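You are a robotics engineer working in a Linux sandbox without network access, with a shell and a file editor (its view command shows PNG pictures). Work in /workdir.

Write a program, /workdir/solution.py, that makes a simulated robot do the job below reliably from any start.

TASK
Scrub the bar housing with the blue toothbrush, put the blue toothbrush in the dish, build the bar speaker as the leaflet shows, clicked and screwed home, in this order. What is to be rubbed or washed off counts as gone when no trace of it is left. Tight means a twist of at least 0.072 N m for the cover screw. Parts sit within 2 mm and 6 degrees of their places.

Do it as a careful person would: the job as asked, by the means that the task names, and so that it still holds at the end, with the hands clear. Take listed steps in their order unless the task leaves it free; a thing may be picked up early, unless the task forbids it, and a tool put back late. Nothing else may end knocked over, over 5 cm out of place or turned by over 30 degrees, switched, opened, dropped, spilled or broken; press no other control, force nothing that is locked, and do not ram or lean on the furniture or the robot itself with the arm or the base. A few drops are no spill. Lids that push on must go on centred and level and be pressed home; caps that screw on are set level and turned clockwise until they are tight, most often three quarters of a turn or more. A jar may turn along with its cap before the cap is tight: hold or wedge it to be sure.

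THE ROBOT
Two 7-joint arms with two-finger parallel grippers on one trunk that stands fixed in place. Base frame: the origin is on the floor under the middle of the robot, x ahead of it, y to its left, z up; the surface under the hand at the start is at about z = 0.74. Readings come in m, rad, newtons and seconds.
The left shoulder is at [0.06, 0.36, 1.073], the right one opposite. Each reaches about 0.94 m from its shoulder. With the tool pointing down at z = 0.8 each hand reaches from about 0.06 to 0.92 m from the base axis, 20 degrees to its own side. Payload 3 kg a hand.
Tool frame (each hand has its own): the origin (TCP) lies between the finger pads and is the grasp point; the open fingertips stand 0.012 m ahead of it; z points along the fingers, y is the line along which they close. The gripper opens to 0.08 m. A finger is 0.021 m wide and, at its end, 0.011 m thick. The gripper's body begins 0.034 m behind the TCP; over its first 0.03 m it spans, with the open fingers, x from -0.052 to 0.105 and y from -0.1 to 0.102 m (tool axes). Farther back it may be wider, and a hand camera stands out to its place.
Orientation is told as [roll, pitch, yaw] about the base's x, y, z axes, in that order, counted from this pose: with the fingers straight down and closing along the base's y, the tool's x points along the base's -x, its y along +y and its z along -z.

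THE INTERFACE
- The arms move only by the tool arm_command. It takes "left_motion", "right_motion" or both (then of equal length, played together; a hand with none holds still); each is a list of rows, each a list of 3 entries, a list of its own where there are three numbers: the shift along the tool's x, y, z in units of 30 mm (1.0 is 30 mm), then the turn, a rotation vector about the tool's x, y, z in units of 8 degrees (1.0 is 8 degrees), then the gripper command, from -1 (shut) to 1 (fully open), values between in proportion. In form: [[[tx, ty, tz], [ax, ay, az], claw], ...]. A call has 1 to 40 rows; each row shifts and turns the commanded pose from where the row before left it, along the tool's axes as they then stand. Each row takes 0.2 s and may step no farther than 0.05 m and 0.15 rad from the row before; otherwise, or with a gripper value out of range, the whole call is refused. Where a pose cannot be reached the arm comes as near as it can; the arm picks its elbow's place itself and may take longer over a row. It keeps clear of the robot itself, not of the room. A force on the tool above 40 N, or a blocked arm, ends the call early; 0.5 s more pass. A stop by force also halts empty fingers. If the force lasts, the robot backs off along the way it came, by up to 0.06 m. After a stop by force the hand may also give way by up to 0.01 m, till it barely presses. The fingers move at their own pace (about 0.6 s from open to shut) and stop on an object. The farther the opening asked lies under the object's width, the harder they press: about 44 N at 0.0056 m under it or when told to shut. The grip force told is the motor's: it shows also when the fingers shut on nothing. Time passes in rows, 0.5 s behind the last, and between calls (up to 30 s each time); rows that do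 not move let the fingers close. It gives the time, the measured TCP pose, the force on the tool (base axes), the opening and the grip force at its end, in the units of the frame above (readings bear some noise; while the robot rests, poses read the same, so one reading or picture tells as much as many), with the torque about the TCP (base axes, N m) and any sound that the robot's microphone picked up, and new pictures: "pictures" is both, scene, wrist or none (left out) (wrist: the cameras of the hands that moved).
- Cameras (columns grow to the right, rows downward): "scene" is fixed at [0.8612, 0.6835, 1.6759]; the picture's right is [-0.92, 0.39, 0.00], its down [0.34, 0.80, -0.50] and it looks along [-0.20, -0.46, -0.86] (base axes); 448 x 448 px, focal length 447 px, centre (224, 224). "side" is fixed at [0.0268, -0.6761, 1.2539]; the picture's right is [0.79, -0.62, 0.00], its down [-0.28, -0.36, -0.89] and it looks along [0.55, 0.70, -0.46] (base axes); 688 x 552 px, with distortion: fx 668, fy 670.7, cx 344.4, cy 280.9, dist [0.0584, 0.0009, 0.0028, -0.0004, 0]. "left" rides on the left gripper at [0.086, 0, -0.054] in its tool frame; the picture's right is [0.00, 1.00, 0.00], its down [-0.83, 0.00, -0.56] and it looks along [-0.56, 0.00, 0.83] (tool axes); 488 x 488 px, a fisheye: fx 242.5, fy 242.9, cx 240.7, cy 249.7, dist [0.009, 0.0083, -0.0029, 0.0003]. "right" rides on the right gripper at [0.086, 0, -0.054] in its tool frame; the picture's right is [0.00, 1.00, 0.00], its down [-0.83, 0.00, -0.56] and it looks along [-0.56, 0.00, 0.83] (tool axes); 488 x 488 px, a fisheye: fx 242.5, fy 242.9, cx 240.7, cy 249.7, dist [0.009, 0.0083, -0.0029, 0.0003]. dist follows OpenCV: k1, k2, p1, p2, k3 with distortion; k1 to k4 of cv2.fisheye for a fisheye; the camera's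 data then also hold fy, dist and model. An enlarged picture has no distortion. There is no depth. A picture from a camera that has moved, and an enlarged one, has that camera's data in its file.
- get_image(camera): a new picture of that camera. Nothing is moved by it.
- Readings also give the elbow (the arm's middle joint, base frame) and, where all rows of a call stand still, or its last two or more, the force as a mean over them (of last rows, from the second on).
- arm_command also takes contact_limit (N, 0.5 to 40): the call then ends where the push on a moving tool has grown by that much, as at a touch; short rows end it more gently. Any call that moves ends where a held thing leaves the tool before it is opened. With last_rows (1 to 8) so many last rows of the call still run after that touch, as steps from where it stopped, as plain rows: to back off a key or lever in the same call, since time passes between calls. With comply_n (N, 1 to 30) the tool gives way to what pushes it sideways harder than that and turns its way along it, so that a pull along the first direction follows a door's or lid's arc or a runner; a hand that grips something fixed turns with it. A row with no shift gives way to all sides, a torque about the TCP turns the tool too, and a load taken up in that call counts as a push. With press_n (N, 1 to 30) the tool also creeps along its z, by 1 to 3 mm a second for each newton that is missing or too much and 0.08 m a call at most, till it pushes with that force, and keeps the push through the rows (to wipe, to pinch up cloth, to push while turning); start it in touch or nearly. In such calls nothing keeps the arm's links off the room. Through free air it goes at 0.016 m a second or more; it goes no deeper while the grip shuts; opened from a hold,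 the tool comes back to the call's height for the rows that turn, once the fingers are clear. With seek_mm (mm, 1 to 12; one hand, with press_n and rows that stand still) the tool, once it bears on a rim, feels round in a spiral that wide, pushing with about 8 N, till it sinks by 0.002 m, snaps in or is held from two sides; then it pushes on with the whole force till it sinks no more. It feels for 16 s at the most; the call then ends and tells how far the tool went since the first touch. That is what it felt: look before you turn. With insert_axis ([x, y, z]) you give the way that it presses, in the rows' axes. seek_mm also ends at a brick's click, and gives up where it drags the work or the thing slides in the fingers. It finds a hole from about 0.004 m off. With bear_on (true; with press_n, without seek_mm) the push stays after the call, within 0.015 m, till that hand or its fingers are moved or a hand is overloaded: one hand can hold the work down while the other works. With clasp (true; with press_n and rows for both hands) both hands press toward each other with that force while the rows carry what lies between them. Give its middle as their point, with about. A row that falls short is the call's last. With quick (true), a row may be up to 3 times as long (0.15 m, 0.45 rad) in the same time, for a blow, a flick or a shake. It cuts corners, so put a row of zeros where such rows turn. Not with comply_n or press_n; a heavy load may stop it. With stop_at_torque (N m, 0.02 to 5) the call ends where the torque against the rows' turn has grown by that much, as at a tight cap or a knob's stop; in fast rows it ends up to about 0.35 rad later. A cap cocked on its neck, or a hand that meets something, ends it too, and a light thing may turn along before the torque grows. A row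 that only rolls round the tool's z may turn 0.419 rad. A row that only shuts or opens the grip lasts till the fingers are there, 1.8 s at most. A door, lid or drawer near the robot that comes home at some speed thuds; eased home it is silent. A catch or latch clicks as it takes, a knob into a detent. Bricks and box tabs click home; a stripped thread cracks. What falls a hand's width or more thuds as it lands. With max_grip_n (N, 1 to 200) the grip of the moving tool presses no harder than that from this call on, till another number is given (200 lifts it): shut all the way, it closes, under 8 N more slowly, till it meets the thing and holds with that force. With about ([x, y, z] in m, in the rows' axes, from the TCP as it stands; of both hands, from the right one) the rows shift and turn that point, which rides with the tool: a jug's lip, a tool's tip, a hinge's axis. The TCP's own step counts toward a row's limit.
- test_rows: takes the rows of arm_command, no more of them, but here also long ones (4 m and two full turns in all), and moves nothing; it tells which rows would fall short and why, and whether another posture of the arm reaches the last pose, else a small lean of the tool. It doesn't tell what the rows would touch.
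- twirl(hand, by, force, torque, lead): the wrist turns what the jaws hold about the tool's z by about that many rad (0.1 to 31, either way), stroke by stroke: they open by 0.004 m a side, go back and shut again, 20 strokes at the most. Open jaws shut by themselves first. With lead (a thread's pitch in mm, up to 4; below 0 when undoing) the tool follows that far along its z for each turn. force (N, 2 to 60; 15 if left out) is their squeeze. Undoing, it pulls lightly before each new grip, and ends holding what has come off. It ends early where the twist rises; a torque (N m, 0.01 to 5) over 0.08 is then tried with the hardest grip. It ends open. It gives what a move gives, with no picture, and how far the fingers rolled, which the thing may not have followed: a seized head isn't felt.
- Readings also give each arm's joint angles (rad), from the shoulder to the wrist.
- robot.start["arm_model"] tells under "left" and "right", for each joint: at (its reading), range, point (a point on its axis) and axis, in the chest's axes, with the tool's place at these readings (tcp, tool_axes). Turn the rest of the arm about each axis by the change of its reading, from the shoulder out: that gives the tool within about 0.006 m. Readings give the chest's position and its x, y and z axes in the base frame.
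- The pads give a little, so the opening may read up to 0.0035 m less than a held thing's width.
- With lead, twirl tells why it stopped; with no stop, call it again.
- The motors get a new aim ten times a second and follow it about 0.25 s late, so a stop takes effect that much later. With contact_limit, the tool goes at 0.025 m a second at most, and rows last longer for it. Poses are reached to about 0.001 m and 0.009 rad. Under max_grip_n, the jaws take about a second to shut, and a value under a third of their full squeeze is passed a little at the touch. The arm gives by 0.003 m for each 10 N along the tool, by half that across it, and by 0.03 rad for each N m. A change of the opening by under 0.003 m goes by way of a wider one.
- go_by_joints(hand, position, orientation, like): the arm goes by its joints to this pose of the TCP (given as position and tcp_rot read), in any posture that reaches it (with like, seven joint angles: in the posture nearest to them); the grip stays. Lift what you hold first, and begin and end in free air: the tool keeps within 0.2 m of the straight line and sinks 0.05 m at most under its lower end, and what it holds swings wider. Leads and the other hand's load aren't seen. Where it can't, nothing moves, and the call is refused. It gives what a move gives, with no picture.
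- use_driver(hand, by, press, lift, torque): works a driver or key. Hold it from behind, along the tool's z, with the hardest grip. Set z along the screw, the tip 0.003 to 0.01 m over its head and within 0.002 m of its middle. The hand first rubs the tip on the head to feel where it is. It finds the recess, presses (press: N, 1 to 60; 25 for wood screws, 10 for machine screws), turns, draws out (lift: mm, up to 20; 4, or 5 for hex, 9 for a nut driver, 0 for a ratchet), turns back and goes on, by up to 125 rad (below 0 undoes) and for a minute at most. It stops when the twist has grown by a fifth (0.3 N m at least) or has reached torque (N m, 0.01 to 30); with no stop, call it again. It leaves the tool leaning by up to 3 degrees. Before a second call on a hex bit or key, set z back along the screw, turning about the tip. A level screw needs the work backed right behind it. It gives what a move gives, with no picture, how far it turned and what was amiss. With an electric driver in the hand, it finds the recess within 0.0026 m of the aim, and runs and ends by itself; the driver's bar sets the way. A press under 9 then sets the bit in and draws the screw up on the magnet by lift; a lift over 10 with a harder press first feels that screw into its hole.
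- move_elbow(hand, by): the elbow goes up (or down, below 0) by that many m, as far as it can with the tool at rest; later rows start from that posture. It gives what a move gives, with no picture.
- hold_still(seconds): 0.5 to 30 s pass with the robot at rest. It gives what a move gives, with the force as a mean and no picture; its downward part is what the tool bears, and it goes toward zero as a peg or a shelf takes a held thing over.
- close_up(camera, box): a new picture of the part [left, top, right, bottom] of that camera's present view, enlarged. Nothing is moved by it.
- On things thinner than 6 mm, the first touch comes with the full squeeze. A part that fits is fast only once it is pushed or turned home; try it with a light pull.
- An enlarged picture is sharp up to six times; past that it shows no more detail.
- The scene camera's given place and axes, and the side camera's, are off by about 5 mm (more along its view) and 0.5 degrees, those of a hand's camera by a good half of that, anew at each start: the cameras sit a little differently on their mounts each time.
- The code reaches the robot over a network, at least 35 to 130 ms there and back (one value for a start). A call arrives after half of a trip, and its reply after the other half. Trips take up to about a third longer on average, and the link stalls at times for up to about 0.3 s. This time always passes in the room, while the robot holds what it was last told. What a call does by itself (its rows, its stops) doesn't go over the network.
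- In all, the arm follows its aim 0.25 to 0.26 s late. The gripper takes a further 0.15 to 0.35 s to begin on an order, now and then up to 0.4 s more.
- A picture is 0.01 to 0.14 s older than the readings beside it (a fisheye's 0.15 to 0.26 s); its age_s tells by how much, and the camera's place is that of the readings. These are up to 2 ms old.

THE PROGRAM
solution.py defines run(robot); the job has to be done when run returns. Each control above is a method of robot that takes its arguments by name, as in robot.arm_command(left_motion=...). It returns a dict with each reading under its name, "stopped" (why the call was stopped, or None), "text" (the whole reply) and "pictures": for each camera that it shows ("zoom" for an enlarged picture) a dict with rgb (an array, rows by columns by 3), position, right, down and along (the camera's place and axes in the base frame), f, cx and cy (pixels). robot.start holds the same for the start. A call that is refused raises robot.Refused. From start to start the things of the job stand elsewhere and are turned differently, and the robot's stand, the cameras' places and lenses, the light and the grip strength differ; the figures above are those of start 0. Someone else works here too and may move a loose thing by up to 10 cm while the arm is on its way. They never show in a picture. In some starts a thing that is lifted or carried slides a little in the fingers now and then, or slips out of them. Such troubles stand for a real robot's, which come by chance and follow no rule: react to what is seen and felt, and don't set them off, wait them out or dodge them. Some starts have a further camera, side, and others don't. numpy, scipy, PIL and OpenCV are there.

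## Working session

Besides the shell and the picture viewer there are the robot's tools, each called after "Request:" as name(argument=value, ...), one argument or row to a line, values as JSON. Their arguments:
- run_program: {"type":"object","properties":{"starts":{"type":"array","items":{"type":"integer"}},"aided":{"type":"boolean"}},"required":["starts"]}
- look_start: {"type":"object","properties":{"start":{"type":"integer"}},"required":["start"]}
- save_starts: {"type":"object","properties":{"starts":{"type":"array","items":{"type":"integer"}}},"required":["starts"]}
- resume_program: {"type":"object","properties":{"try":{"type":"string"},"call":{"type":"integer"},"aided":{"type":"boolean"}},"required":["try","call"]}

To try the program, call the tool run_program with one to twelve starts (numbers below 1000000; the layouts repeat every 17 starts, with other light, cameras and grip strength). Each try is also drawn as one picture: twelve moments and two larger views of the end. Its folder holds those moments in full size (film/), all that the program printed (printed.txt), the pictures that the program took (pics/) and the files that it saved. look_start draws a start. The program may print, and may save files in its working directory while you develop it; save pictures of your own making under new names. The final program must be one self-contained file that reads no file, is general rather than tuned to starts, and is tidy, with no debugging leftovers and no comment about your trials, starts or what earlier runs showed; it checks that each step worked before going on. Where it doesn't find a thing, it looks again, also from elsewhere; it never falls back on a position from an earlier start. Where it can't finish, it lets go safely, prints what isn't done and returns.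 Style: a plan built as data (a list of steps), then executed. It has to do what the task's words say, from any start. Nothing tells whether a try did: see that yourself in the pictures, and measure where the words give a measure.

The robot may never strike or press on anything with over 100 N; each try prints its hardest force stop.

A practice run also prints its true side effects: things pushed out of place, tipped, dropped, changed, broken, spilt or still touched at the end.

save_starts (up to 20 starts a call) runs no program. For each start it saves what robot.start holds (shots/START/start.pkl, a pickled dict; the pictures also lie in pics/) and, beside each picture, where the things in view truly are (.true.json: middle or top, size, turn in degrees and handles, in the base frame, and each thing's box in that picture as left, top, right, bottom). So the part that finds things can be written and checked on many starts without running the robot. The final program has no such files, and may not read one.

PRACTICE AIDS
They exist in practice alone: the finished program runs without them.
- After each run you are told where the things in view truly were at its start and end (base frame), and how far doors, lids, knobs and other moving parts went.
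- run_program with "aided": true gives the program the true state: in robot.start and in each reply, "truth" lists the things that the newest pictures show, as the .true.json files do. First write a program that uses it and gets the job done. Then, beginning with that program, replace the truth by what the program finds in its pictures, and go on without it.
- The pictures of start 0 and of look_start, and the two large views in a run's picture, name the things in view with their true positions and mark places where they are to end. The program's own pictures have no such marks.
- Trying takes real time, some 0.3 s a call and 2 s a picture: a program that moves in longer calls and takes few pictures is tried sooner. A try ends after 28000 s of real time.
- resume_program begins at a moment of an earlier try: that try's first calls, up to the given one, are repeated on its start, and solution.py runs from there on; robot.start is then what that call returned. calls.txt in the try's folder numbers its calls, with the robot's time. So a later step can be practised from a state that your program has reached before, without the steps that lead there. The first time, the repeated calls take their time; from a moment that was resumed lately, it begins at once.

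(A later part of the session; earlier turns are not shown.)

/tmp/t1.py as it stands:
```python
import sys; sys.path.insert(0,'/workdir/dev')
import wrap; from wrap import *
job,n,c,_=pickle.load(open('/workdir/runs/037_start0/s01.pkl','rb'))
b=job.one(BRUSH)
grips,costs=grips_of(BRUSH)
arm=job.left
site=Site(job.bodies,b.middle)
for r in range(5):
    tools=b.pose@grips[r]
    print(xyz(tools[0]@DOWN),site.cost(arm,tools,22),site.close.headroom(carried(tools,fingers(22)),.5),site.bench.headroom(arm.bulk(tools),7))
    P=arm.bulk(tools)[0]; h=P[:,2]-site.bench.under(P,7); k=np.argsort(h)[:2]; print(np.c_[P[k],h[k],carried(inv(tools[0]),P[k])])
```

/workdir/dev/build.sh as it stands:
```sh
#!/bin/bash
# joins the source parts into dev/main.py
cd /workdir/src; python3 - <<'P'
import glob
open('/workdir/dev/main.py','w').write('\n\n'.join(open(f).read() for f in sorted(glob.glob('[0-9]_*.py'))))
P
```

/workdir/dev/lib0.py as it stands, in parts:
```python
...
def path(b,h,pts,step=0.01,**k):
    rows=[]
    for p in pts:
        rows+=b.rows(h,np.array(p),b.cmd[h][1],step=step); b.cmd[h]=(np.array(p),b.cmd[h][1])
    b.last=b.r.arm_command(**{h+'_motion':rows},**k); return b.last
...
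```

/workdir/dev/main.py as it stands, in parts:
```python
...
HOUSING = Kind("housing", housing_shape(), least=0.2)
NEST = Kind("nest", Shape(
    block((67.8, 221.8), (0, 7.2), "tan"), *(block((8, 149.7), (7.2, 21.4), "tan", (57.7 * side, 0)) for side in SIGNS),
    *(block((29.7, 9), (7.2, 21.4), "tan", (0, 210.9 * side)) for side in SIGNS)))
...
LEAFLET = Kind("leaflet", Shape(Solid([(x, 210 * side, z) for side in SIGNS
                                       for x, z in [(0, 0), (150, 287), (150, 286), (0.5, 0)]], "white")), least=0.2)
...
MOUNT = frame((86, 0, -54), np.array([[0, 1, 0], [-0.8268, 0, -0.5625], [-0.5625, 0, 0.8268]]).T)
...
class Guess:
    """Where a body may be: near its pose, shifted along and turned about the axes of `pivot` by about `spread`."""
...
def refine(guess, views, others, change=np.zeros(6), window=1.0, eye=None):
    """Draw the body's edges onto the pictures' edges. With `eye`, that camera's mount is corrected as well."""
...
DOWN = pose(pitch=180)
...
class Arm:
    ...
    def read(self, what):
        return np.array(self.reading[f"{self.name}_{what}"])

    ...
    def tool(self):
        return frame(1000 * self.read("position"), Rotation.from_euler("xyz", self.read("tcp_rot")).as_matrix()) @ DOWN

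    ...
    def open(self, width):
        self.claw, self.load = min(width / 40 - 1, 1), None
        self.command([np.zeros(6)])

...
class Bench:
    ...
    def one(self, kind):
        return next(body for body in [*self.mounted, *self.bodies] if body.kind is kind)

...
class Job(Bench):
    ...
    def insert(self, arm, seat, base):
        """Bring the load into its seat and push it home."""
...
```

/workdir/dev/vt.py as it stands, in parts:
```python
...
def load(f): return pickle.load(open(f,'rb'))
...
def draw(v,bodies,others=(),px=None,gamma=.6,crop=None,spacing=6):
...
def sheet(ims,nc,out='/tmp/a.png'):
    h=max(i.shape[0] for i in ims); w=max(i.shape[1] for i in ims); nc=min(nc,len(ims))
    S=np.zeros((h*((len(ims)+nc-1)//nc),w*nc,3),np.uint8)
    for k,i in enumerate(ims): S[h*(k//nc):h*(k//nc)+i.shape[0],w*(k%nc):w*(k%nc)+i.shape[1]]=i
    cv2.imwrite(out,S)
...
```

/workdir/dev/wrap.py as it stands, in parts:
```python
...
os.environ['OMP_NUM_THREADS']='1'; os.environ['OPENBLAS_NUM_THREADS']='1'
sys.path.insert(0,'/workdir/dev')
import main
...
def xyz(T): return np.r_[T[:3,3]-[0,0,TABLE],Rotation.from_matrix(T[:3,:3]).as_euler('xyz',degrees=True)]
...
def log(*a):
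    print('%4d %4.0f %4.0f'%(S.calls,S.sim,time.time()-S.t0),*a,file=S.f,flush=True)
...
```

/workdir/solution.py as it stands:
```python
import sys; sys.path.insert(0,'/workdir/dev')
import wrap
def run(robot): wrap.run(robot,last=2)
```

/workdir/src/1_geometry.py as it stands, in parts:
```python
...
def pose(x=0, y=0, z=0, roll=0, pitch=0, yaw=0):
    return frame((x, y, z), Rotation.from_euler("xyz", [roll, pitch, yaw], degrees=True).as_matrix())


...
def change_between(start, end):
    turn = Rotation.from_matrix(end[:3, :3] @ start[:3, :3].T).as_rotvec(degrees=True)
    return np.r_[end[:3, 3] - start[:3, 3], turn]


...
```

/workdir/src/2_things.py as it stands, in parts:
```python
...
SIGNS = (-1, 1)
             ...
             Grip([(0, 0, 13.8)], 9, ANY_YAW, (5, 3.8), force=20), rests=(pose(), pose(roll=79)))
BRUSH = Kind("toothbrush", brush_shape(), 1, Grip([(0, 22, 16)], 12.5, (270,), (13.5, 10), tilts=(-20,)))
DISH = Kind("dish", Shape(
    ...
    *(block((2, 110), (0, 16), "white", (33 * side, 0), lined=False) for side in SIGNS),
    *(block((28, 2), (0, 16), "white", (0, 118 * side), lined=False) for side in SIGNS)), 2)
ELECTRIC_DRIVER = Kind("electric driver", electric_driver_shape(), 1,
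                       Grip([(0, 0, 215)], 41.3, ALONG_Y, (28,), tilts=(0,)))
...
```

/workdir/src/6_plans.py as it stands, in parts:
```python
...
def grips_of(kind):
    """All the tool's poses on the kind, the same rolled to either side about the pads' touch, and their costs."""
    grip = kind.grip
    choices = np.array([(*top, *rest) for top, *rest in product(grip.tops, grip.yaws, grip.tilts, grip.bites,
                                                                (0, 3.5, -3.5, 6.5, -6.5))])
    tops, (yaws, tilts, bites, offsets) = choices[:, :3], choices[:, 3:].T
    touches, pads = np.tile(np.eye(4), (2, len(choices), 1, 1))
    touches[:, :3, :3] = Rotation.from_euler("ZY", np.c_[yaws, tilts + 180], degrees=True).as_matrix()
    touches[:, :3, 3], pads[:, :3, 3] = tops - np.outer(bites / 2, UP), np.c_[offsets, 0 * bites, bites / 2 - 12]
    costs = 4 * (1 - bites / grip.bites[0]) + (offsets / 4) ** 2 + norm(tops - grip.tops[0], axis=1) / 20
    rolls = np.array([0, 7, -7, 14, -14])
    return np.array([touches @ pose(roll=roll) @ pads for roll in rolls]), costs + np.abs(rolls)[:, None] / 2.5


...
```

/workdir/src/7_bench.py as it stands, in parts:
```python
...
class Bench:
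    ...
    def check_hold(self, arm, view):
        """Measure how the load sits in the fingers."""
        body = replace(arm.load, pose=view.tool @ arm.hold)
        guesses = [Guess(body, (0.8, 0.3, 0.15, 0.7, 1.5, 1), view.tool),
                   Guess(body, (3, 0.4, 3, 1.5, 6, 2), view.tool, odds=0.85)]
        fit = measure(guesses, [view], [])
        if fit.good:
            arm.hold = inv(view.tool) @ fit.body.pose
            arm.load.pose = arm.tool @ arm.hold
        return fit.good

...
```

```bash
cd /workdir; cat > /tmp/t3.py <<'E'
import sys; sys.path.insert(0,'/workdir/dev')
import wrap; from wrap import *
import vt
np.set_printoptions(precision=2)
job,n,c,_=pickle.load(open('/workdir/runs/037_start0/s01.pkl','rb'))
H=job.one(HOUSING); print(xyz(H.pose))
for v in H.views:
    f=refine(Guess(H,(1,1,0.01,.01,.01,.01)),[v],[job.one(NEST)],window=.7)
    g=refine(Guess(H,(1,1,2,.01,.01,.3)),[v],[job.one(NEST)],window=.7)
    print(v.name,xyz(v.tool@DOWN),change_between(H.pose,f.body.pose)[:2],round(f.edges,2),change_between(H.pose,g.body.pose)[[0,1,2,5]],round(g.edges,2))
vt.sheet([vt.draw(v,[H],[job.one(NEST)],px=480) for v in H.views],4)
for name,vs in (('right',H.views[:4]),('left',H.views[4:])):
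  eye=vs[0].eye
  for sp in [(3,3,.01,.05,.05,1),(3,3,.2,.05,.05,1),(3,3,3,.05,.05,1),(3,3,3,.5,.5,1)]:
    b=replace(H,pose=pose(515,70,740))
    eye.mount=MOUNT
    for w in (3,1,.6):
        f=refine(Guess(b,sp),vs,[job.one(NEST)],window=w,eye=eye); b=f.body
    print(name,sp,change_between(np.eye(4),inv(MOUNT)@eye.mount),xyz(b.pose),round(f.edges,3))
E
OMP_NUM_THREADS=1 python3 /tmp/t3.py
```

```text
[514.74  70.03  -0.59   0.02  -0.06  -0.06]
v023 [513.8  -74.6  130.7    0.22  -5.94 -89.75] [ 0.39 -0.05] 0.62 [ 0.18 -0.13 -0.17  0.11] 0.63
v024 [515.7  -66.4  130.2   -0.08  -5.94  59.62] [ 0.4  -0.19] 0.62 [ 0.34 -0.18 -0.05  0.03] 0.63
v025 [524.3   70.7  130.4   -0.07  -0.86   0.2 ] [ 0.13 -0.04] 0.62 [ 0.11 -0.05  0.04  0.  ] 0.62
v026 [554.5  170.1  116.8    0.33  24.15 -44.53] [ 0.12 -0.15] 0.72 [ 0.3  -0.13 -0.07  0.07] 0.73
v027 [513.7  209.3  130.4    0.14  -5.58 -90.02] [-0.   -0.04] 0.62 [ 0.02 -0.12 -0.2   0.01] 0.62
v028 [516.4  210.5  129.2   -0.    -5.94  44.85] [0.04 0.03] 0.66 [ 0.04 -0.02  0.09  0.02] 0.66
v029 [525.4   69.7  131.3   -0.18  -0.92   0.09] [-0.1  -0.03] 0.61 [-0.2  -0.06  0.23 -0.06] 0.62
v030 [ 556.4  -110.9   113.5    -0.05   24.05  -45.12] [0.02 0.01] 0.72 [ 0.05  0.03  0.09 -0.01] 0.72
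right (3, 3, 0.01, 0.05, 0.05, 1) [ 0.57 -1.96  2.28 -0.11  0.01  0.09] [515.08  69.81  -0.01   0.04   0.01  -0.03] 0.64
right (3, 3, 0.2, 0.05, 0.05, 1) [ 0.51 -2.18  3.11 -0.04  0.03  0.05] [514.99  69.92  -0.79   0.03  -0.05   0.01] 0.649
right (3, 3, 3, 0.05, 0.05, 1) [ 0.52 -2.25  3.21 -0.04  0.03  0.04] [514.99  69.94  -0.9    0.03  -0.06   0.02] 0.649
right (3, 3, 3, 0.5, 0.5, 1) [ 0.53 -2.36  3.17 -0.08  0.03  0.04] [515.03  69.94  -0.9    0.04  -0.18   0.02] 0.649
left (3, 3, 0.01, 0.05, 0.05, 1) [-0.26  0.69 -1.54 -0.12 -0.16  0.1 ] [514.8   69.98  -0.    -0.    -0.    -0.03] 0.646
left (3, 3, 0.2, 0.05, 0.05, 1) [-0.23  0.51 -1.14 -0.1  -0.18  0.13] [514.75  70.01  -0.47   0.01  -0.04  -0.05] 0.65
left (3, 3, 3, 0.05, 0.05, 1) [-0.23  0.46 -1.05 -0.1  -0.18  0.13] [514.74  70.03  -0.59   0.02  -0.05  -0.06] 0.651
left (3, 3, 3, 0.5, 0.5, 1) [-0.22  0.29 -1.02 -0.14 -0.18  0.13] [514.78  70.03  -0.66   0.02  -0.2   -0.07] 0.649
```

View /tmp/a.png

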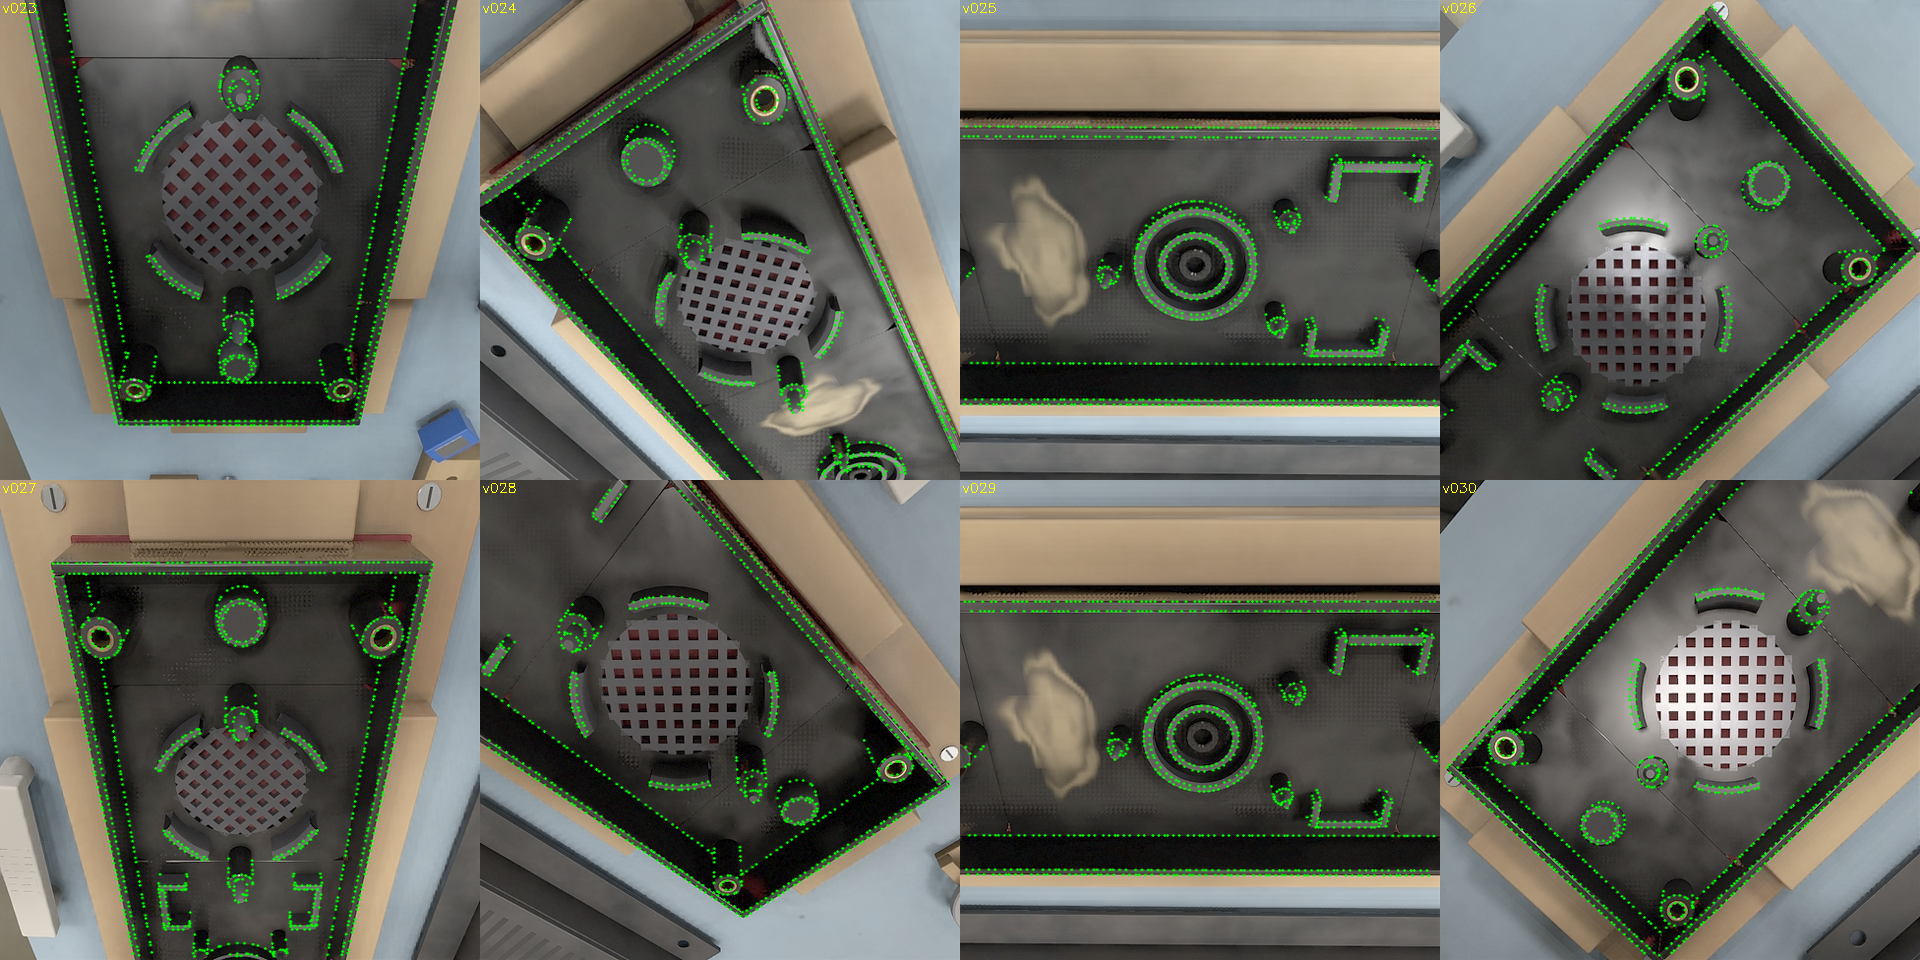

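```bash
cd /workdir; python3 - <<'E'
import re
def sub(f,a,b):
    s=open(f).read(); assert a in s,(f,a); open(f,'w').write(s.replace(a,b))
sub('src/2_things.py','tilts=(-20,)','tilts=(-20, -12, -4)')
sub('src/2_things.py','for side in SIGNS)), 2)\nHAND_DRIVER','for side in SIGNS)), 2, least=0.18)\nHAND_DRIVER')
sub('src/6_plans.py','rolls = np.array([0, 7, -7, 14, -14])','rolls = np.array([0, 5, -5, 10, -10, 15, -15])')
sub('src/7_bench.py','(3, 3, 0.2, 0.05, 0.05, 1)','(3, 3, 0, 0, 0, 1)')
sub('src/7_bench.py','(3, 0.4, 3, 1.5, 6, 2)','(3, 0.4, 3, 4, 6, 2)')
E
cat > dev/ed.py <<'E'
def sub(f,a,b,n=1):
    import glob
    f=glob.glob('/workdir/src/%s*'%f)[0]; s=open(f).read(); assert s.count(a)==n,(f,a,s.count(a)); open(f,'w').write(s.replace(a,b))
E
cat > dev/lg <<'E'
#!/bin/bash
# lg RUN [from-step [to-step]] : log without the move lines ; lgm with
f=$(ls -d /workdir/runs/$1*)/log.txt
awk -v a=${2:-0} -v b=${3:-99} '/ STEP /{s=$5} s>=a && s<=b' $f | grep -v "   \. " | grep -v "  pic " | cut -c1-${W:-210}
E
cat > dev/lgm <<'E'
#!/bin/bash
f=$(ls -d /workdir/runs/$1*)/log.txt
awk -v a=${2:-0} -v b=${3:-99} '/ STEP /{s=$5} s>=a && s<=b' $f | tr -s ' ' | cut -c1-${W:-210}
E
chmod +x dev/lg dev/lgm; bash dev/build.sh; sed -i 's/last=2/last=4/' solution.py; OMP_NUM_THREADS=1 python3 /tmp/t1.py | grep -v "^ *\[\[\|^ \[" | cut -c1-220 | head
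```

```text
[760.4 253.7  23.5  -0.3 -20.  -90. ] [inf inf inf inf inf inf inf inf inf inf inf inf inf inf inf inf inf inf inf inf inf inf inf inf inf inf inf inf inf inf] [ 9.1  7.9 10.3  6.9 11.3 12.5 11.3 13.7 10.3 14.7 10.   9.3
[760.8 253.7  23.5  -5.3 -20.  -90. ] [inf inf inf inf inf inf inf inf inf inf inf inf inf inf inf inf inf inf inf inf inf inf inf inf inf inf inf inf inf inf] [ 7.2  6.   8.4  5.   9.5 10.6  9.4 11.8  8.4 12.8  8.1  7.4
[759.9 253.7  23.5   4.7 -20.  -90. ] [inf inf inf inf inf inf inf inf inf inf inf inf inf inf inf inf inf inf inf inf inf inf inf inf inf inf inf inf inf inf] [ 7.4  6.2  8.6  5.2  9.7 10.8  9.6 12.   8.6 13.   8.3  7.6
[761.3 253.7  23.5 -10.3 -20.  -90. ] [inf inf inf inf inf inf inf inf inf inf inf inf inf inf inf inf inf inf inf inf inf inf inf inf inf inf inf inf inf inf] [ 5.4  4.2  6.6  3.2  7.7  8.8  7.6 10.   6.6 11.   6.2  5.5
[759.5 253.7  23.5   9.7 -20.  -90. ] [inf inf inf inf  6.  6.  6.  6. inf  6.  6.  6.  6.  6.  6.  6.  6.  6.  6.  6.  6.  6.  6.  6.  6.  6.  6.  6.  6.  6.] [ 5.6  4.4  6.8  3.4  7.9  9.   7.8 10.2  6.8 11.2  6.4  5.7
```

Request:
run_program(
  starts=[0],
  aided=true,
)

```text
start 0: the program ran to its end; ended at 457 s after 214 calls; force stops 0; side effects: none; picture: runs/038_start0/film.png
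truly, at the start (base frame, m): blue toothbrush middle [0.76, 0.229, 0.758], turned -90.0 degrees; bar housing middle [0.515, 0.07, 0.764], turned -90.0 degrees; bar dish top [0.775, -0.015, 0.744], turned -90.0 degrees; bar cover middle [0.659, 0.106, 0.754], turned -90.0 degrees; driver gasket middle [0.484, 0.463, 0.752], turned -92.0 degrees; bar driver middle [0.666, 0.408, 0.753], turned 30.0 degrees; bass tube middle [0.628, 0.512, 0.755], turned -124.0 degrees; driver gasket middle [0.48, 0.369, 0.752], turned -90.0 degrees; bar driver middle [0.724, 0.572, 0.753], turned 50.0 degrees; bass tube middle [0.783, 0.385, 0.755], turned 30.0 degrees; bar battery middle [0.553, -0.242, 0.749], turned -18.0 degrees; main board middle [0.446, -0.249, 0.754], turned 166.0 degrees; driver clamp middle [0.423, 0.151, 0.751], turned -94.0 degrees; rubber foot middle [0.526, -0.362, 0.747], turned -3.0 degrees; driver clamp middle [0.887, 0.376, 0.751], turned -130.0 degrees; rubber foot middle [0.481, -0.375, 0.747], turned -113.0 degrees
truly, at the end (base frame, m): blue toothbrush middle [0.777, -0.011, 0.749], turned -91.0 degrees; bar housing middle [0.515, 0.07, 0.764], turned -90.0 degrees; bar dish top [0.775, -0.015, 0.744], turned -90.0 degrees; bar cover middle [0.659, 0.106, 0.754], turned -90.0 degrees; driver gasket middle [0.484, 0.463, 0.752], turned -92.0 degrees; bar driver middle [0.666, 0.408, 0.753], turned 30.0 degrees; bass tube middle [0.628, 0.512, 0.755], turned -124.0 degrees; driver gasket middle [0.48, 0.369, 0.752], turned -90.0 degrees; bar driver middle [0.724, 0.572, 0.753], turned 50.0 degrees; bass tube middle [0.783, 0.385, 0.755], turned 30.0 degrees; bar battery middle [0.553, -0.242, 0.749], turned -18.0 degrees; main board middle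 [0.446, -0.249, 0.754], turned 166.0 degrees; driver clamp middle [0.423, 0.151, 0.751], turned -94.0 degrees; rubber foot middle [0.526, -0.362, 0.747], turned -3.0 degrees; driver clamp middle [0.887, 0.376, 0.751], turned -130.0 degrees; rubber foot middle [0.481, -0.375, 0.747], turned -113.0 degrees
scrub the housing: a finger met something beside the toothbrush
fit the battery: neither hand can take the battery as it lies
fit the battery: neither hand can take the battery as it lies
fit the battery: neither hand can take the battery as it lies
fit the battery: neither hand can take the battery as it lies
fit the battery: neither hand can take the battery as it lies
FAILED at 3 fit the battery
calls 214 sim 456.6 real 575
```

```bash
cd /workdir; dev/lgm 038 1 2 | cut -c1-170; dev/lg 038 3 3 | head -8
```

```text
 61 123 186 STEP 1 scrub the housing
 61 123 187 dirt 1321 [-29. -72. 12.7] [ 27. -36. 12.7]
 62 157 206 . arm l 15 [791.5 280.1 159.3] [ 0. 24. 59.7] F [1.2 0.6 0.3] o79.9 
 64 158 210 pic v021 left
 64 158 211 search toothbrush | [760.1 228.4 6.9 0.2 0. -0.1] e0.83 c0.95 q0.77 v021
 64 158 211 grasp toothbrush left [ 0. 22.4 14.5 0. -4. -90. ] open 22 cost 9.8
 65 161 213 . arm l 1 [791.5 279.7 158.9] [ 0. 24. 59.6] F [-0.2 -0.2 -0.3] o22.4 
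 66 166 217 . arm l 20 [759.3 249.6 60.2] [ 0.2 -3.7 -89.9] F [-0.7 0.1 0.1] o22.4 
 68 168 220 pic v022 left
 68 168 220 fit toothbrush [760.2 228.6 9.6 0.4 -0. -0.1] d [ 0. 0.3 2.6 0.2 -0. 0. ] e0.80 c0.94 o0.95 n1445 v021 v022
 68 168 220 grasp toothbrush left [ 0. 22.4 14.5 0. -4. -90. ] open 22 cost 9.8
 69 170 222 . arm l 1 [759.4 249.4 60.4] [ 0.2 -3.7 -89.8] F [-0.8 -0.4 -0.6] o22.4 
 70 171 223 . arm l 2 [759.7 251.1 64.3] [ 0.2 -3.7 -90.3] F [-0.1 0.4 0.2] o22.4 
 72 172 225 pic v023 left
 72 172 226 fit toothbrush [760. 228.6 9.4 0.2 0. -0.1] d [-0.1 -0. -0.1 -0.1 0. 0. ] e0.74 c0.94 o0.95 n2195 v021 v022 v023
 73 174 227 . arm l 1 [760.8 251.8 53.4] [ -0.4 -4. -90.3] F [-1. -0.5 0.3] o22.4 
 74 176 228 . arm l 6 conta=4 [760.1 250.5 30.9] [ 0. -3.4 -89.8] F [ 0.3 -0.4 0.3] o22.4 TOUCH
 75 176 229 . arm l 1 [759.8 251.8 60.3] [ -0.1 -3.5 -89.7] F [-0.4 0.4 -0.5] o22.4 
 75 176 229 SETBACK a finger met something beside the toothbrush
 76 181 233 . arm l 20 [788.9 276.9 161.2] [-0.3 24.1 59.9] F [ 0.7 -0.5 0. ] o22.4 
 78 183 235 pic v024 left
 78 183 236 search toothbrush | [760.2 228.5 7. 0.2 0. -0.1] e0.83 c0.97 q0.77 v024
 78 183 236 grasp toothbrush left [ 1.8 23.4 17.6 -15. -12. -90. ] open 22 cost 19.5
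 79 185 238 . arm l 1 [788.9 277. 161.1] [-0.3 24.1 59.8] F [-0.4 0.8 -0.5] o22.4 
 80 190 243 . arm l 20 [761.3 252.6 64.2] [-15.1 -11.6 -90. ] F [-0.4 -0.3 1. ] o22.4 
 82 191 245 pic v025 left
 82 191 245 fit toothbrush [760.2 229. 9.7 0.2 -0.1 -0.1] d [-0. 0.5 2.7 0.1 -0.1 0. ] e0.80 c0.95 o0.95 n1390 v024 v025
 82 191 246 grasp toothbrush left [ 1.8 23.4 17.6 -15. -12. -90. ] open 22 cost 17.5
 83 193 247 . arm l 1 [761.5 252.9 64.3] [-15.2 -11.6 -90. ] F [-0.4 0.4 -0.2] o22.4 
 84 194 248 . arm l 2 [761.9 251.4 67.9] [-14.7 -11.8 -90.1] F [0.3 0.7 0.6] o22.4 
 86 196 250 pic v026 left
 86 196 251 fit toothbrush [760.2 229.1 9.8 0.2 -0.1 -0.1] d [ 0. 0.2 0.1 -0. -0.1 -0. ] e0.79 c0.95 o0.95 n2105 v024 v025 v026
 87 197 252 . arm l 1 [762.7 252.9 58.3] [-14.6 -11.8 -90.1] F [-0.7 -0.4 1.4] o22.4 
 88 199 254 . arm l 7 conta=4 [761.2 252.2 26.8] [-15.1 -11.6 -90. ] F [0.1 0.7 1.1] o22.4 
 90 201 256 . arm l 3 [762. 251.7 27.3] [-15.1 -11.6 -90. ] F [-0.1 0. -1.1] o22.4 
 91 202 257 . arm l 3 [761.9 253.4 27.3] [-14.9 -12.1 -90.1] F [ 0.6 -0.1 -0.2] o22.4 
 92 204 257 . arm l 3 [762.4 251.7 27.1] [-14.9 -12.1 -90.1] F [-0.1 0.7 0.5] o22.4 
 93 205 258 . arm l 3 [761.8 252.8 28.1] [-14.7 -11.6 -90.1] F [-0.8 -0.4 -0.4] o22.4 
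 94 206 259 . arm l 3 [761.8 252.9 28. ] [-14.7 -11.6 -90.1] F [ 0.3 -0.7 0.4] o22.4 
 95 207 261 . arm l 1 [761.4 252.8 27.9] [-14.8 -11.6 -90. ] F [-1. 0. 0.] o12.5 
 97 212 266 . arm l 16 [413.6 22.3 129.9] [ 0. 25. -0.6] F [ 0.4 0.5 -0.3] o12.5 
 98 213 267 . arm l 2 conta=6 [414. 16.9 126. ] [ 0. 25. -0.2] F [-0.1 -0.7 -0.1] o12.5 
 100 215 269 pic v027 left
 100 215 269 fit toothbrush [422.5 17.2 98.2 36.7 -0. 89.8] d [ 0.1 -0. 0. -0. -0.3 -0.1] e0.69 c0.63 o1.00 n560 v027
 100 215 269 fit housing [515.3 69.9 -0. 0. -0. -0. ] d [ 0.3 -0.1 -0. -0. 0. 0. ] e0.55 c0.84 o1.00 n1620 v027
 101 216 271 . arm l 3 [413.6 18. 104.7] [ 0.2 25.5 0.3] F [0.1 0.5 0.4] o12.5 
 103 218 274 . arm l 3 [415.3 17.3 104.5] [ 0. 25. 0.2] F [-0.5 0.6 1.4] o12.5 
 104 220 275 . arm l 3 [415.4 17.6 103.5] [ 0. 25. 0.2] F [0.2 0.2 0. ] o12.5 
 105 221 276 . arm l 3 [414.2 17.7 103.5] [ 0.2 25.5 0.3] F [ 0.3 1.1 -0.2] o12.5 
 106 222 278 . arm l 3 [415.4 17.4 103.6] [ 0.2 25.5 0.3] F [-0.1 -0.7 0.4] o12.5 
 107 223 279 . arm l 3 [414.5 18.7 104.5] [ 0. 25. -0.3] F [-0.8 -0.3 -0.2] o12.5 
 108 225 281 . arm l 8 conta=2 [414.2 17.7 99.5] [ 0. 25. -0.3] F [-0.2 0.3 0.4] o12.5 TOUCH
 109 233 290 . arm l 36 press=2 [414.7 17.2 89.9] [-0.4 25.3 -0.4] F [-0.3 0. 1. ] o12.0 
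 110 234 291 . arm l 1 [415.6 17.6 109.2] [-0.4 25.5 -0.4] F [ 0.8 0.2 -0.7] o12.0 
 111 235 293 . arm l 5 [413.7 17.2 129.6] [ 0.1 25.3 0.3] F [0.3 0.2 0. ] o12.0 
 112 236 294 . arm l 1 conta=6 [415.1 17.8 126.6] [ 0.1 25.3 0.3] F [ 0. 0. -0.4] o12.0 
 114 238 297 pic v028 left
 114 238 297 fit toothbrush [426.5 18. 98. 31.3 -0.3 90.1] d [ 3.4 0. 0.1 0.1 -5.6 -0.1] e0.71 c0.57 o0.85 n550 v028
 114 238 297 fit housing [515.3 69.8 -0. 0. -0. -0.1] d [ 0.1 -0. 0. -0. -0. -0. ] e0.54 c0.80 o1.00 n1595 v028
 115 239 299 . arm l 3 [414.9 18.1 104.3] [-0.1 30.5 -0.3] F [-0.1 0.3 -0.6] o12.0 
 117 241 301 . arm l 3 [414.1 18. 104. ] [ 0.1 31. -0.1] F [-0.2 0. -0.8] o12.0 
 118 242 303 . arm l 3 [413.9 18. 105.1] [ 0.1 30.9 0.4] F [ 0.8 0.1 -0.4] o12.0 
 119 244 304 . arm l 3 [413.9 17.4 105.8] [ 0. 30.6 -0.1] F [ 1. 0.2 -0.5] o12.0 
 120 245 305 . arm l 3 [413.9 17.5 105.7] [ 0. 30.7 -0.1] F [ 0.3 -0.3 -0.2] o12.0 
 121 246 307 . arm l 3 [414.2 18.3 104.6] [ 0. 30.7 -0.1] F [-0.6 -0.2 -0.3] o11.9 
 122 248 309 . arm l 7 conta=2 [414.1 18.4 98.6] [-0.3 31. 0.3] F [-0.8 -0.3 1.2] o11.9 TOUCH
 123 256 318 . arm l 36 press=2 [413.4 18.9 95.5] [-0.3 30.8 0.1] F [-0.9 0.9 2.4] o11.9 
 124 256 319 . arm l 1 [413.7 20. 115.4] [-0.1 31.3 0.2] F [ 0.1 -0.6 -0.2] o11.9 
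 125 258 321 . arm l 5 [432.9 18.1 131.2] [-0.3 30.8 0.2] F [-0.6 0.5 -0.3] o11.9 
 126 259 322 . arm l 1 conta=6 [433.1 16.2 127.1] [-0.3 30.8 -0.4] F [ 0.2 1. -0.1] o11.9 
 128 260 325 pic v029 left
 128 260 325 fit toothbrush [442.8 16.1 98. 35. 0.1 89.7] d [ 1. -0. 0.3 -0. -1.9 -0. ] e0.71 c0.62 o1.00 n510 v029
 128 260 325 fit housing [515.1 69.6 -0. 0. -0. -0.1] d [-0.3 -0.3 -0. -0. 0. 0. ] e0.57 c0.72 o1.00 n1860 v029
 129 262 327 . arm l 3 [434.2 17.7 105.1] [ 0.3 32.8 0.3] F [-0.3 -0.2 -0.2] o11.9 
 131 264 329 . arm l 3 [433.2 18.1 105.1] [ 0.3 32.8 0.3] F [ 0. 0.1 -0.6] o11.9 
 132 265 330 . arm l 3 [433.1 17.2 104.8] [-0.2 33. 0. ] F [ 0.3 -0.8 -0.2] o11.9 
 133 267 331 . arm l 3 [433.1 17.1 104.9] [-0.2 33. 0. ] F [-0.2 0.4 0.2] o11.9 
 134 268 332 . arm l 3 [432.3 18.7 106.1] [ 0.1 32.3 0.2] F [-0.1 0.5 -0.3] o11.9 
 135 269 333 . arm l 3 [432.2 17. 105.1] [-0.1 32.7 0. ] F [ 1.2 0.4 -0.4] o11.9 
 136 270 334 . arm l 3 [433.4 17.7 105. ] [-0.1 32.8 0. ] F [-0.7 -0.7 -0.3] o11.9 
 137 272 336 . arm l 7 conta=2 [432.3 18.1 98.1] [-0.1 32.7 0. ] F [-1. -1.3 -1.1] o11.9 TOUCH
 138 280 346 . arm l 36 press=2 [431.9 17.5 95.9] [-0.2 32.5 -0.1] F [-1.1 -0.2 2.7] o11.9 
 139 280 346 . arm l 1 [432.5 18.3 114.4] [-0.1 32.8 0. ] F [-0.4 0.7 0. ] o11.9 
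 140 282 348 . arm l 5 [432. 17.6 132.1] [-0.1 32.7 0. ] F [-0.1 0.2 -0.5] o11.9 
 141 283 349 . arm l 2 conta=6 [432.7 17.2 127.9] [-0.1 32.8 0. ] F [ 0.5 -0.1 0.1] o11.9 
 143 284 352 pic v030 left
 143 284 352 fit toothbrush [442. 17.1 98.8 35.6 -0.1 89.8] d [ 0.6 -0. 0.2 -0. -1.3 -0.1] e0.73 c0.55 o1.00 n490 v030
 143 284 352 fit housing [515.1 69.8 -0. 0. -0. -0. ] d [ 0.1 0.2 -0. 0. 0. 0. ] e0.56 c0.79 o1.00 n1560 v030
 144 286 354 . arm l 3 [433.5 18.2 104.7] [ 0.1 34.4 0.1] F [-0.5 0.3 0.4] o11.9 
 146 288 356 . arm l 3 [433.1 18.2 105.7] [-0.1 33.9 -0.1] F [-1.2 -0.2 -0.5] o11.9 
 147 290 358 . arm l 3 [433. 17.4 104.4] [-0.1 34. 0.5] F [-1. 0.2 -0.5] o11.9 
 148 291 359 . arm l 3 [433.2 18.1 105.7] [-0.1 34. 0. ] F [-0.9 0.2 -0.4] o11.9 
 149 292 360 . arm l 3 [432.2 18.4 104.2] [-0.1 34. 0. ] F [-0.2 -0.2 -1.2] o11.9 
 150 293 361 . arm l 3 [433.2 18. 105.5] [-0.1 34. 0. ] F [-0.3 0.4 -1. ] o11.9 
 151 295 363 . arm l 8 conta=2 [432.8 17.5 98. ] [-0.1 34. 0. ] F [ 0. -1.2 0.4] o11.9 TOUCH
 152 303 372 . arm l 36 press=2 [433.2 17.4 94. ] [ 0.1 34.2 0. ] F [-2.2 0.3 2.5] o11.9 
 153 303 373 . arm l 1 [433.8 18.3 113.6] [ 0.2 34.4 0.1] F [ 0.5 0.6 -0.9] o11.9 
 154 305 375 . arm l 5 [450.1 17. 129.5] [ 0. 34. 0.5] F [0.2 0. 0.1] o11.9 
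 155 306 376 . arm l 1 conta=6 [453.2 17.7 127.2] [ 0. 34. 0.] F [1. 0.1 0.1] o11.9 
 157 308 378 pic v031 left
 157 308 378 fit toothbrush [463.2 17.6 98.2 34.3 -0.2 89.9] d [ 1.4 0. 0.4 0. -2.6 0. ] e0.71 c0.60 o1.00 n480 v031
 157 308 378 fit housing [515.2 69.9 -0. 0. -0. -0.1] d [ 0.1 0.1 -0. 0. 0. -0. ] e0.59 c0.86 o1.00 n2150 v031
 158 309 380 . arm l 3 [451.1 18.5 105.2] [ 0. 36.8 0. ] F [-0.1 0.7 -0.5] o11.9 
 160 311 382 . arm l 3 [452.2 17.9 105. ] [ 0. 36.8 0. ] F [-0.4 0.6 0.1] o11.9 
 161 312 383 . arm l 3 [452.1 17.9 105.1] [-0.2 36.3 -0.1] F [-0.8 0.3 0.8] o11.9 
 162 314 384 . arm l 3 [452.1 18. 105.1] [-0.2 36.3 -0.1] F [0.6 0.4 0.2] o11.9 
 163 315 385 . arm l 3 [451. 18.4 104.8] [ 0. 36.8 0.5] F [-0.3 0.4 0.5] o11.9 
 164 316 386 . arm l 3 [452.4 18. 105. ] [ 0. 36.8 0. ] F [ 0.4 0.2 -0.8] o11.9 
 165 318 388 . arm l 7 conta=2 [452.9 17.7 98. ] [ 0. 36.7 0.1] F [ 0. -1.4 -0.1] o11.9 TOUCH
 166 326 397 . arm l 36 press=2 [453.3 17.4 93.1] [ 0. 36.4 0.1] F [-0.7 0.9 1.1] o11.9 
 167 326 398 . arm l 1 [452.9 18. 111.5] [ 0. 36.5 0. ] F [ 0.6 0.4 -1.5] o11.9 
 168 328 400 . arm l 5 [451.2 17.3 130.2] [-0.6 36.7 -0.3] F [ 0.7 -1. -0.6] o11.9 
 169 329 401 . arm l 1 conta=6 [453.3 17.9 127.3] [ 0. 36.5 0.5] F [ 0.3 -0.2 0.2] o11.9 
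 171 330 403 pic v032 left
 171 330 403 fit toothbrush [463.6 18. 98.3 34.1 -0.2 90.3] d [ 1.5 0. 0.4 0. -2.7 -0. ] e0.75 c0.61 o1.00 n440 v032
 171 330 404 fit housing [515.4 69.9 -0. 0. -0. -0.1] d [ 0.3 -0. 0. -0. -0. -0. ] e0.60 c0.83 o1.00 n2010 v032
 172 332 405 . arm l 3 [451.8 19.1 105.4] [-0.3 39.4 -0.2] F [ 0.5 0.1 -0.2] o11.9 
 174 334 407 . arm l 3 [452.2 18.7 105.8] [-0.3 39.4 -0.2] F [0.2 1.1 1. ] o11.9 
 175 335 409 . arm l 3 [451.7 17.7 105.7] [-0.3 39.4 -0.2] F [ 0.4 -0.3 -0.1] o11.9 
 176 336 410 . arm l 3 [451.8 17.6 104.8] [ 0.3 39.2 0.2] F [ 0.5 0.5 -0.7] o11.9 
 177 338 412 . arm l 7 conta=2 [452.4 17.1 97.2] [ 0. 39.2 0.3] F [-0.5 0.8 1.4] o11.9 TOUCH
 178 346 421 . arm l 36 press=2 [452.5 16.9 93.4] [ 0.1 39.2 0.4] F [-1.4 0.2 3.5] o11.9 
 179 347 423 . arm l 1 [452.2 18.1 112.5] [ 0.1 39.4 0.4] F [-0.6 0. -0.3] o11.9 
 180 349 425 . arm l 7 [532.3 -37.2 167.4] [-0.3 39.5 0. ] F [-0.5 0.2 0.8] o11.9 
 182 350 428 pic v033 left
 183 352 430 . arm l 5 [533. 72.1 166.6] [-0.3 39.5 0. ] F [-0.2 0.2 -0.3] o11.9 
 185 354 432 pic v034 left
 185 354 433 dirt 0
 185 354 433 STEP 2 put the toothbrush in the dish
 186 359 438 . arm l 19 [352.8 648.7 314.1] [ 0.3 0. -0.3] F [-0.1 0.1 0.8] o11.9 
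 187 364 442 . arm r 19 [775.5 -75.4 199.6] [ 0.1 23.9 -90.1] F [-0.1 -0.1 0.4] o79.8 
 189 366 445 pic v035 right
 189 366 445 search dish | [774.9 -14.9 -0. -0. -0. -0. ] e0.85 c1.00 q0.85 v035
 190 372 451 . arm r 19 [ 351.4 -648.2 314.2] [0. 0. 0.] F [-0.9 0.7 -0.2] o79.8 
 191 376 456 . arm l 21 [776.8 10.6 50.9] [ 12. 2.1 -89.1] F [-0.2 0.4 -0.3] o11.9 
 192 378 457 . arm l 5 conta=6 [771.9 9. 28.4] [ 11.5 2.3 -89.6] F [ 1. -0.3 -0.4] o11.9 
 194 380 460 pic v036 left
 194 380 460 fit toothbrush [775.4 -16.1 10.8 -0.6 -11.7 -0.1] d [-0. -0.3 0.3 -0.7 0. -0.1] e0.65 c0.73 o1.00 n500 v036
 194 380 460 fit dish [774.9 -14.9 -0. -0. -0. -0.1] d [-0. -0. -0. -0. 0. -0.] e0.67 c0.99 o1.00 n370 v036
 195 381 461 . arm l 1 conta=2 [773.4 10.4 29. ] [ 11.7 3.1 -89.6] F [ 0.2 0.5 -0.8] o11.9 
 197 383 462 . arm l 1 [773.5 10.6 29.4] [ 11.8 3.1 -89.6] F [-0.3 0.3 -0.2] o16.0 
 198 384 463 . arm l 1 [774.3 10.5 64. ] [ 11.8 3.1 -89.6] F [-0.7 -0.4 0.2] o16.0 
 198  384  463 STEP 3 fit the battery
 202  394  472   search battery | [ 553.4 -241.9   -1.1    0.    -0.    72. ] e0.75 c0.97 q0.70 v037
 202  394  479   grasp battery right none
 202  394  484   grasp battery left none
 202  394  484 SETBACK neither hand can take the battery as it lies
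 205  410  494   search battery | [ 553.5 -242.1   -1.1    0.     0.    72. ] e0.75 c0.97 q0.69 v038
 205  410  501   grasp battery right none
 205  410  506   grasp battery left none
```

```bash
cd /workdir; W=170 dev/lg 038 0 0 | head -12; ls runs/038_start0/film; cat > dev/pv.py <<'E'
"""pv.py RUN name... : views (vNNN) with all fits made on them"""
import sys; sys.path.insert(0,'/workdir/dev')
import wrap; from wrap import *
import vt
d=glob.glob('/workdir/runs/%s*'%sys.argv[1])[0]; ims=[]; px=int(os.environ.get('PX',480)); crop=float(os.environ.get('CROP',0)) or None
for n in sys.argv[2:]:
    n='v%03d'%int(n); v=pickle.load(open(f'{d}/v/{n}.pkl','rb'))
    fits=[pickle.load(open(f,'rb')) for f in sorted(glob.glob(f'{d}/v/f*_{n}_*.pkl'))] if not os.environ.get('RAW') else []
    if os.environ.get('K'): fits=[f for f in fits if os.environ['K'] in f[3].body.kind.name]
    ims.append(vt.draw(v,[f[3].body for f in fits],fits[-1][2] if len(fits)==1 else [],px=px,crop=crop if fits else None,spacing=int(os.environ.get('SP',8))))
vt.sheet(ims,int(os.environ.get('NC',4)))
E
python3 dev/pv.py 038 23 26 27 28 32 33 34 36
```

```text
   0    0    0 STEP 0 look around
   4    3    7   search housing in its nest | [514.4  70.7  -0.    0.   -0.    0.1] e0.64 c0.81 q0.56 v002
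  36   67   76   search tool block | [ 719.5 -263.9    0.    -0.     0.     0.6] e0.34 c0.74 q0.28 v012
  36   67   78   search leaflet | [772.4 619.6  -0.   -0.   -0.   89.1] e0.39 c1.00 q0.39 v012
  48   95  105   calib right [0.62, -1.87, 2.22, -0.06, 0.04, 0.11] [515.1  69.9  -0.    0.   -0.   -0.1]
  61  123  132   calib left [-0.43, 0.97, -1.42, -0.07, -0.14, 0.16] [515.   70.   -0.    0.   -0.   -0.1]
  61  123  132   fit tool block [ 719.8 -265.     0.    -0.     0.    -0.1] d [ 0.3 -1.2  0.   0.   0.  -0.6] e0.64 c0.99 o1.00 n1870  v010 v011 v012
  61  123  139   search cover | [658.6 105.8  -0.    0.1  -0.  179.5] e0.59 c0.91 q0.56 v012
  61  123  140   search dish | [774.9 -14.5  -0.    0.   -0.   -0. ] e0.85 c1.00 q0.85 v012
  61  123  149   search main board | [ 446.8 -248.8    7.4    9.4    2.1 -103.9] e0.68 c0.92 q0.57 v012
  61  123  153   search toothbrush | [760.2 229.8   8.5  -0.3   0.1  -0.1] e0.85 c0.93 q0.76 v012
  61  123  156   search battery | [ 553.4 -241.7   -0.    -0.     0.    72.2] e0.48 c0.93 q0.46 v012
00_0s.png
01_24s.png
02_51s.png
03_67s.png
04_90s.png
05_122s.png
06_176s.png
07_217s.png
08_258s.png
09_303s.png
10_389s.png
11_457s.png
```

View /tmp/a.png

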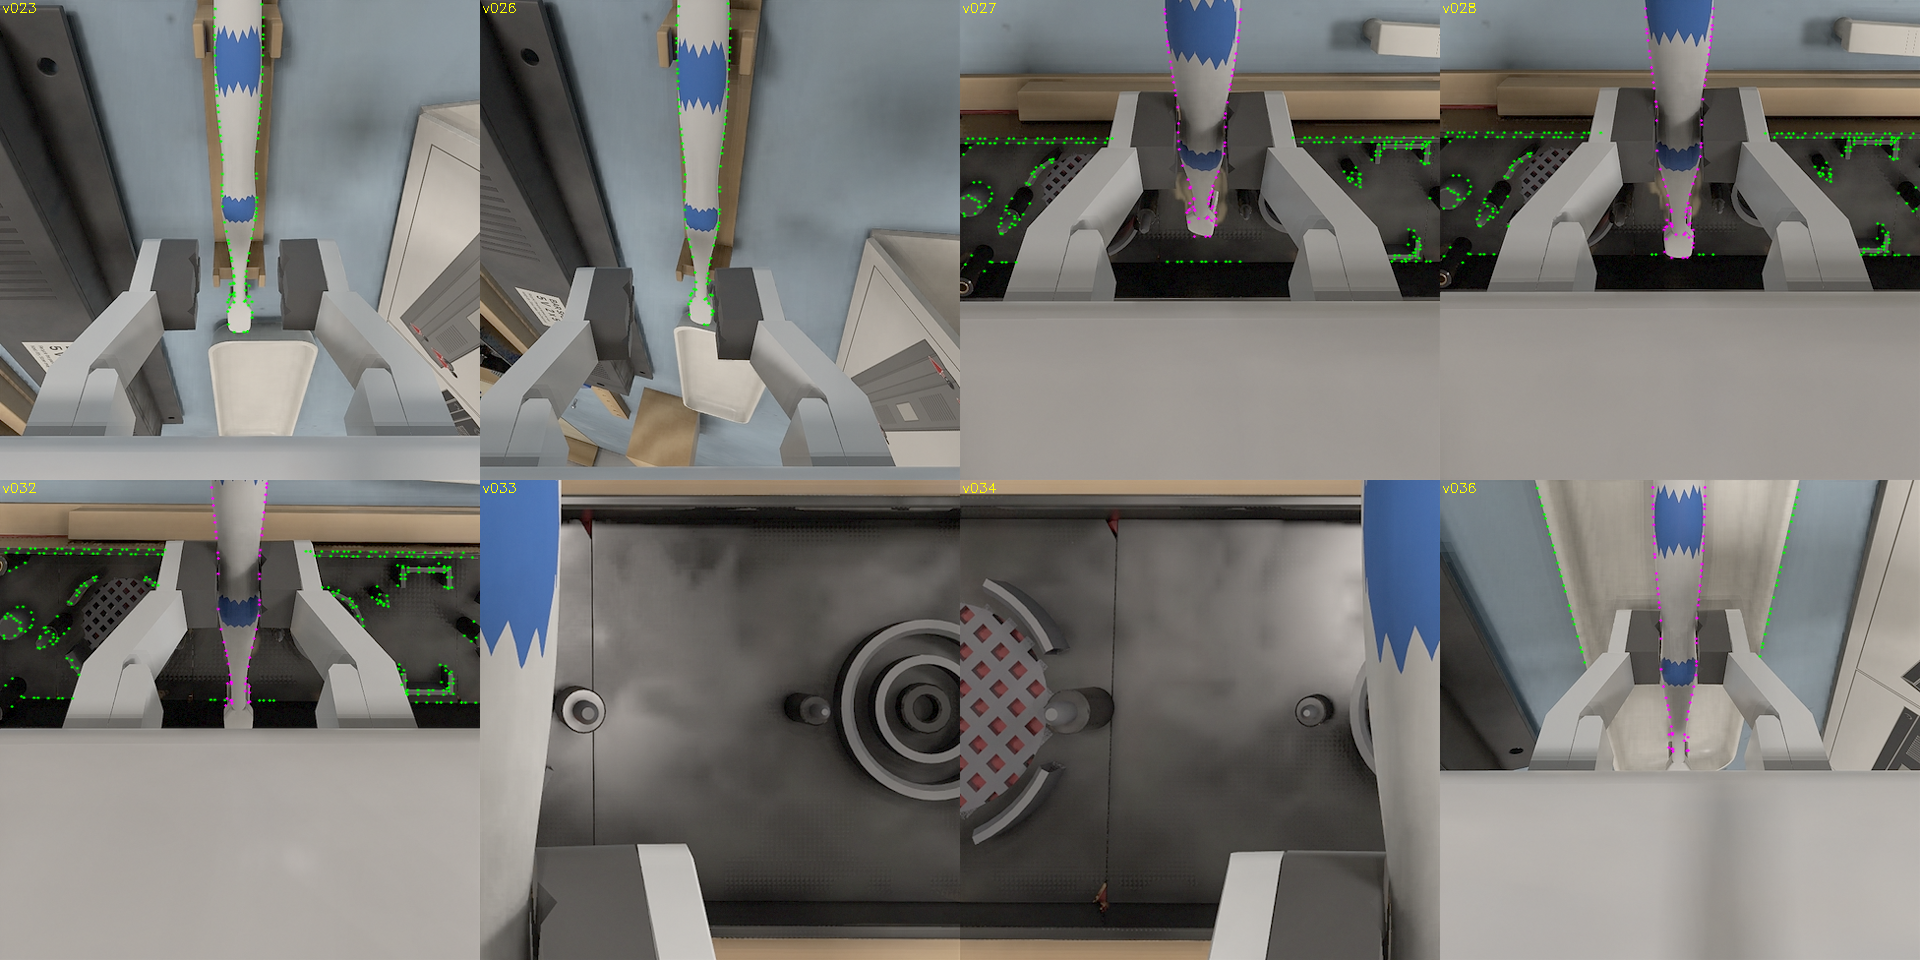

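```bash
cd /workdir; cat > /tmp/t2.py <<'E'
import sys; sys.path.insert(0,'/workdir/dev')
import wrap; from wrap import *
import vt
job,n,c,_=pickle.load(open('/workdir/runs/037_start0/s01.pkl','rb'))
L=job.one(LEAFLET); ims=[]
for n in (21,23,24,25,26,35):
    v=pickle.load(open('/workdir/runs/038_start0/v/v%03d.pkl'%n,'rb'))
    ims.append(vt.draw(v,[L],[],px=480))
vt.sheet(ims,3)
E
OMP_NUM_THREADS=1 python3 /tmp/t2.py
```

```text
(no output)
```

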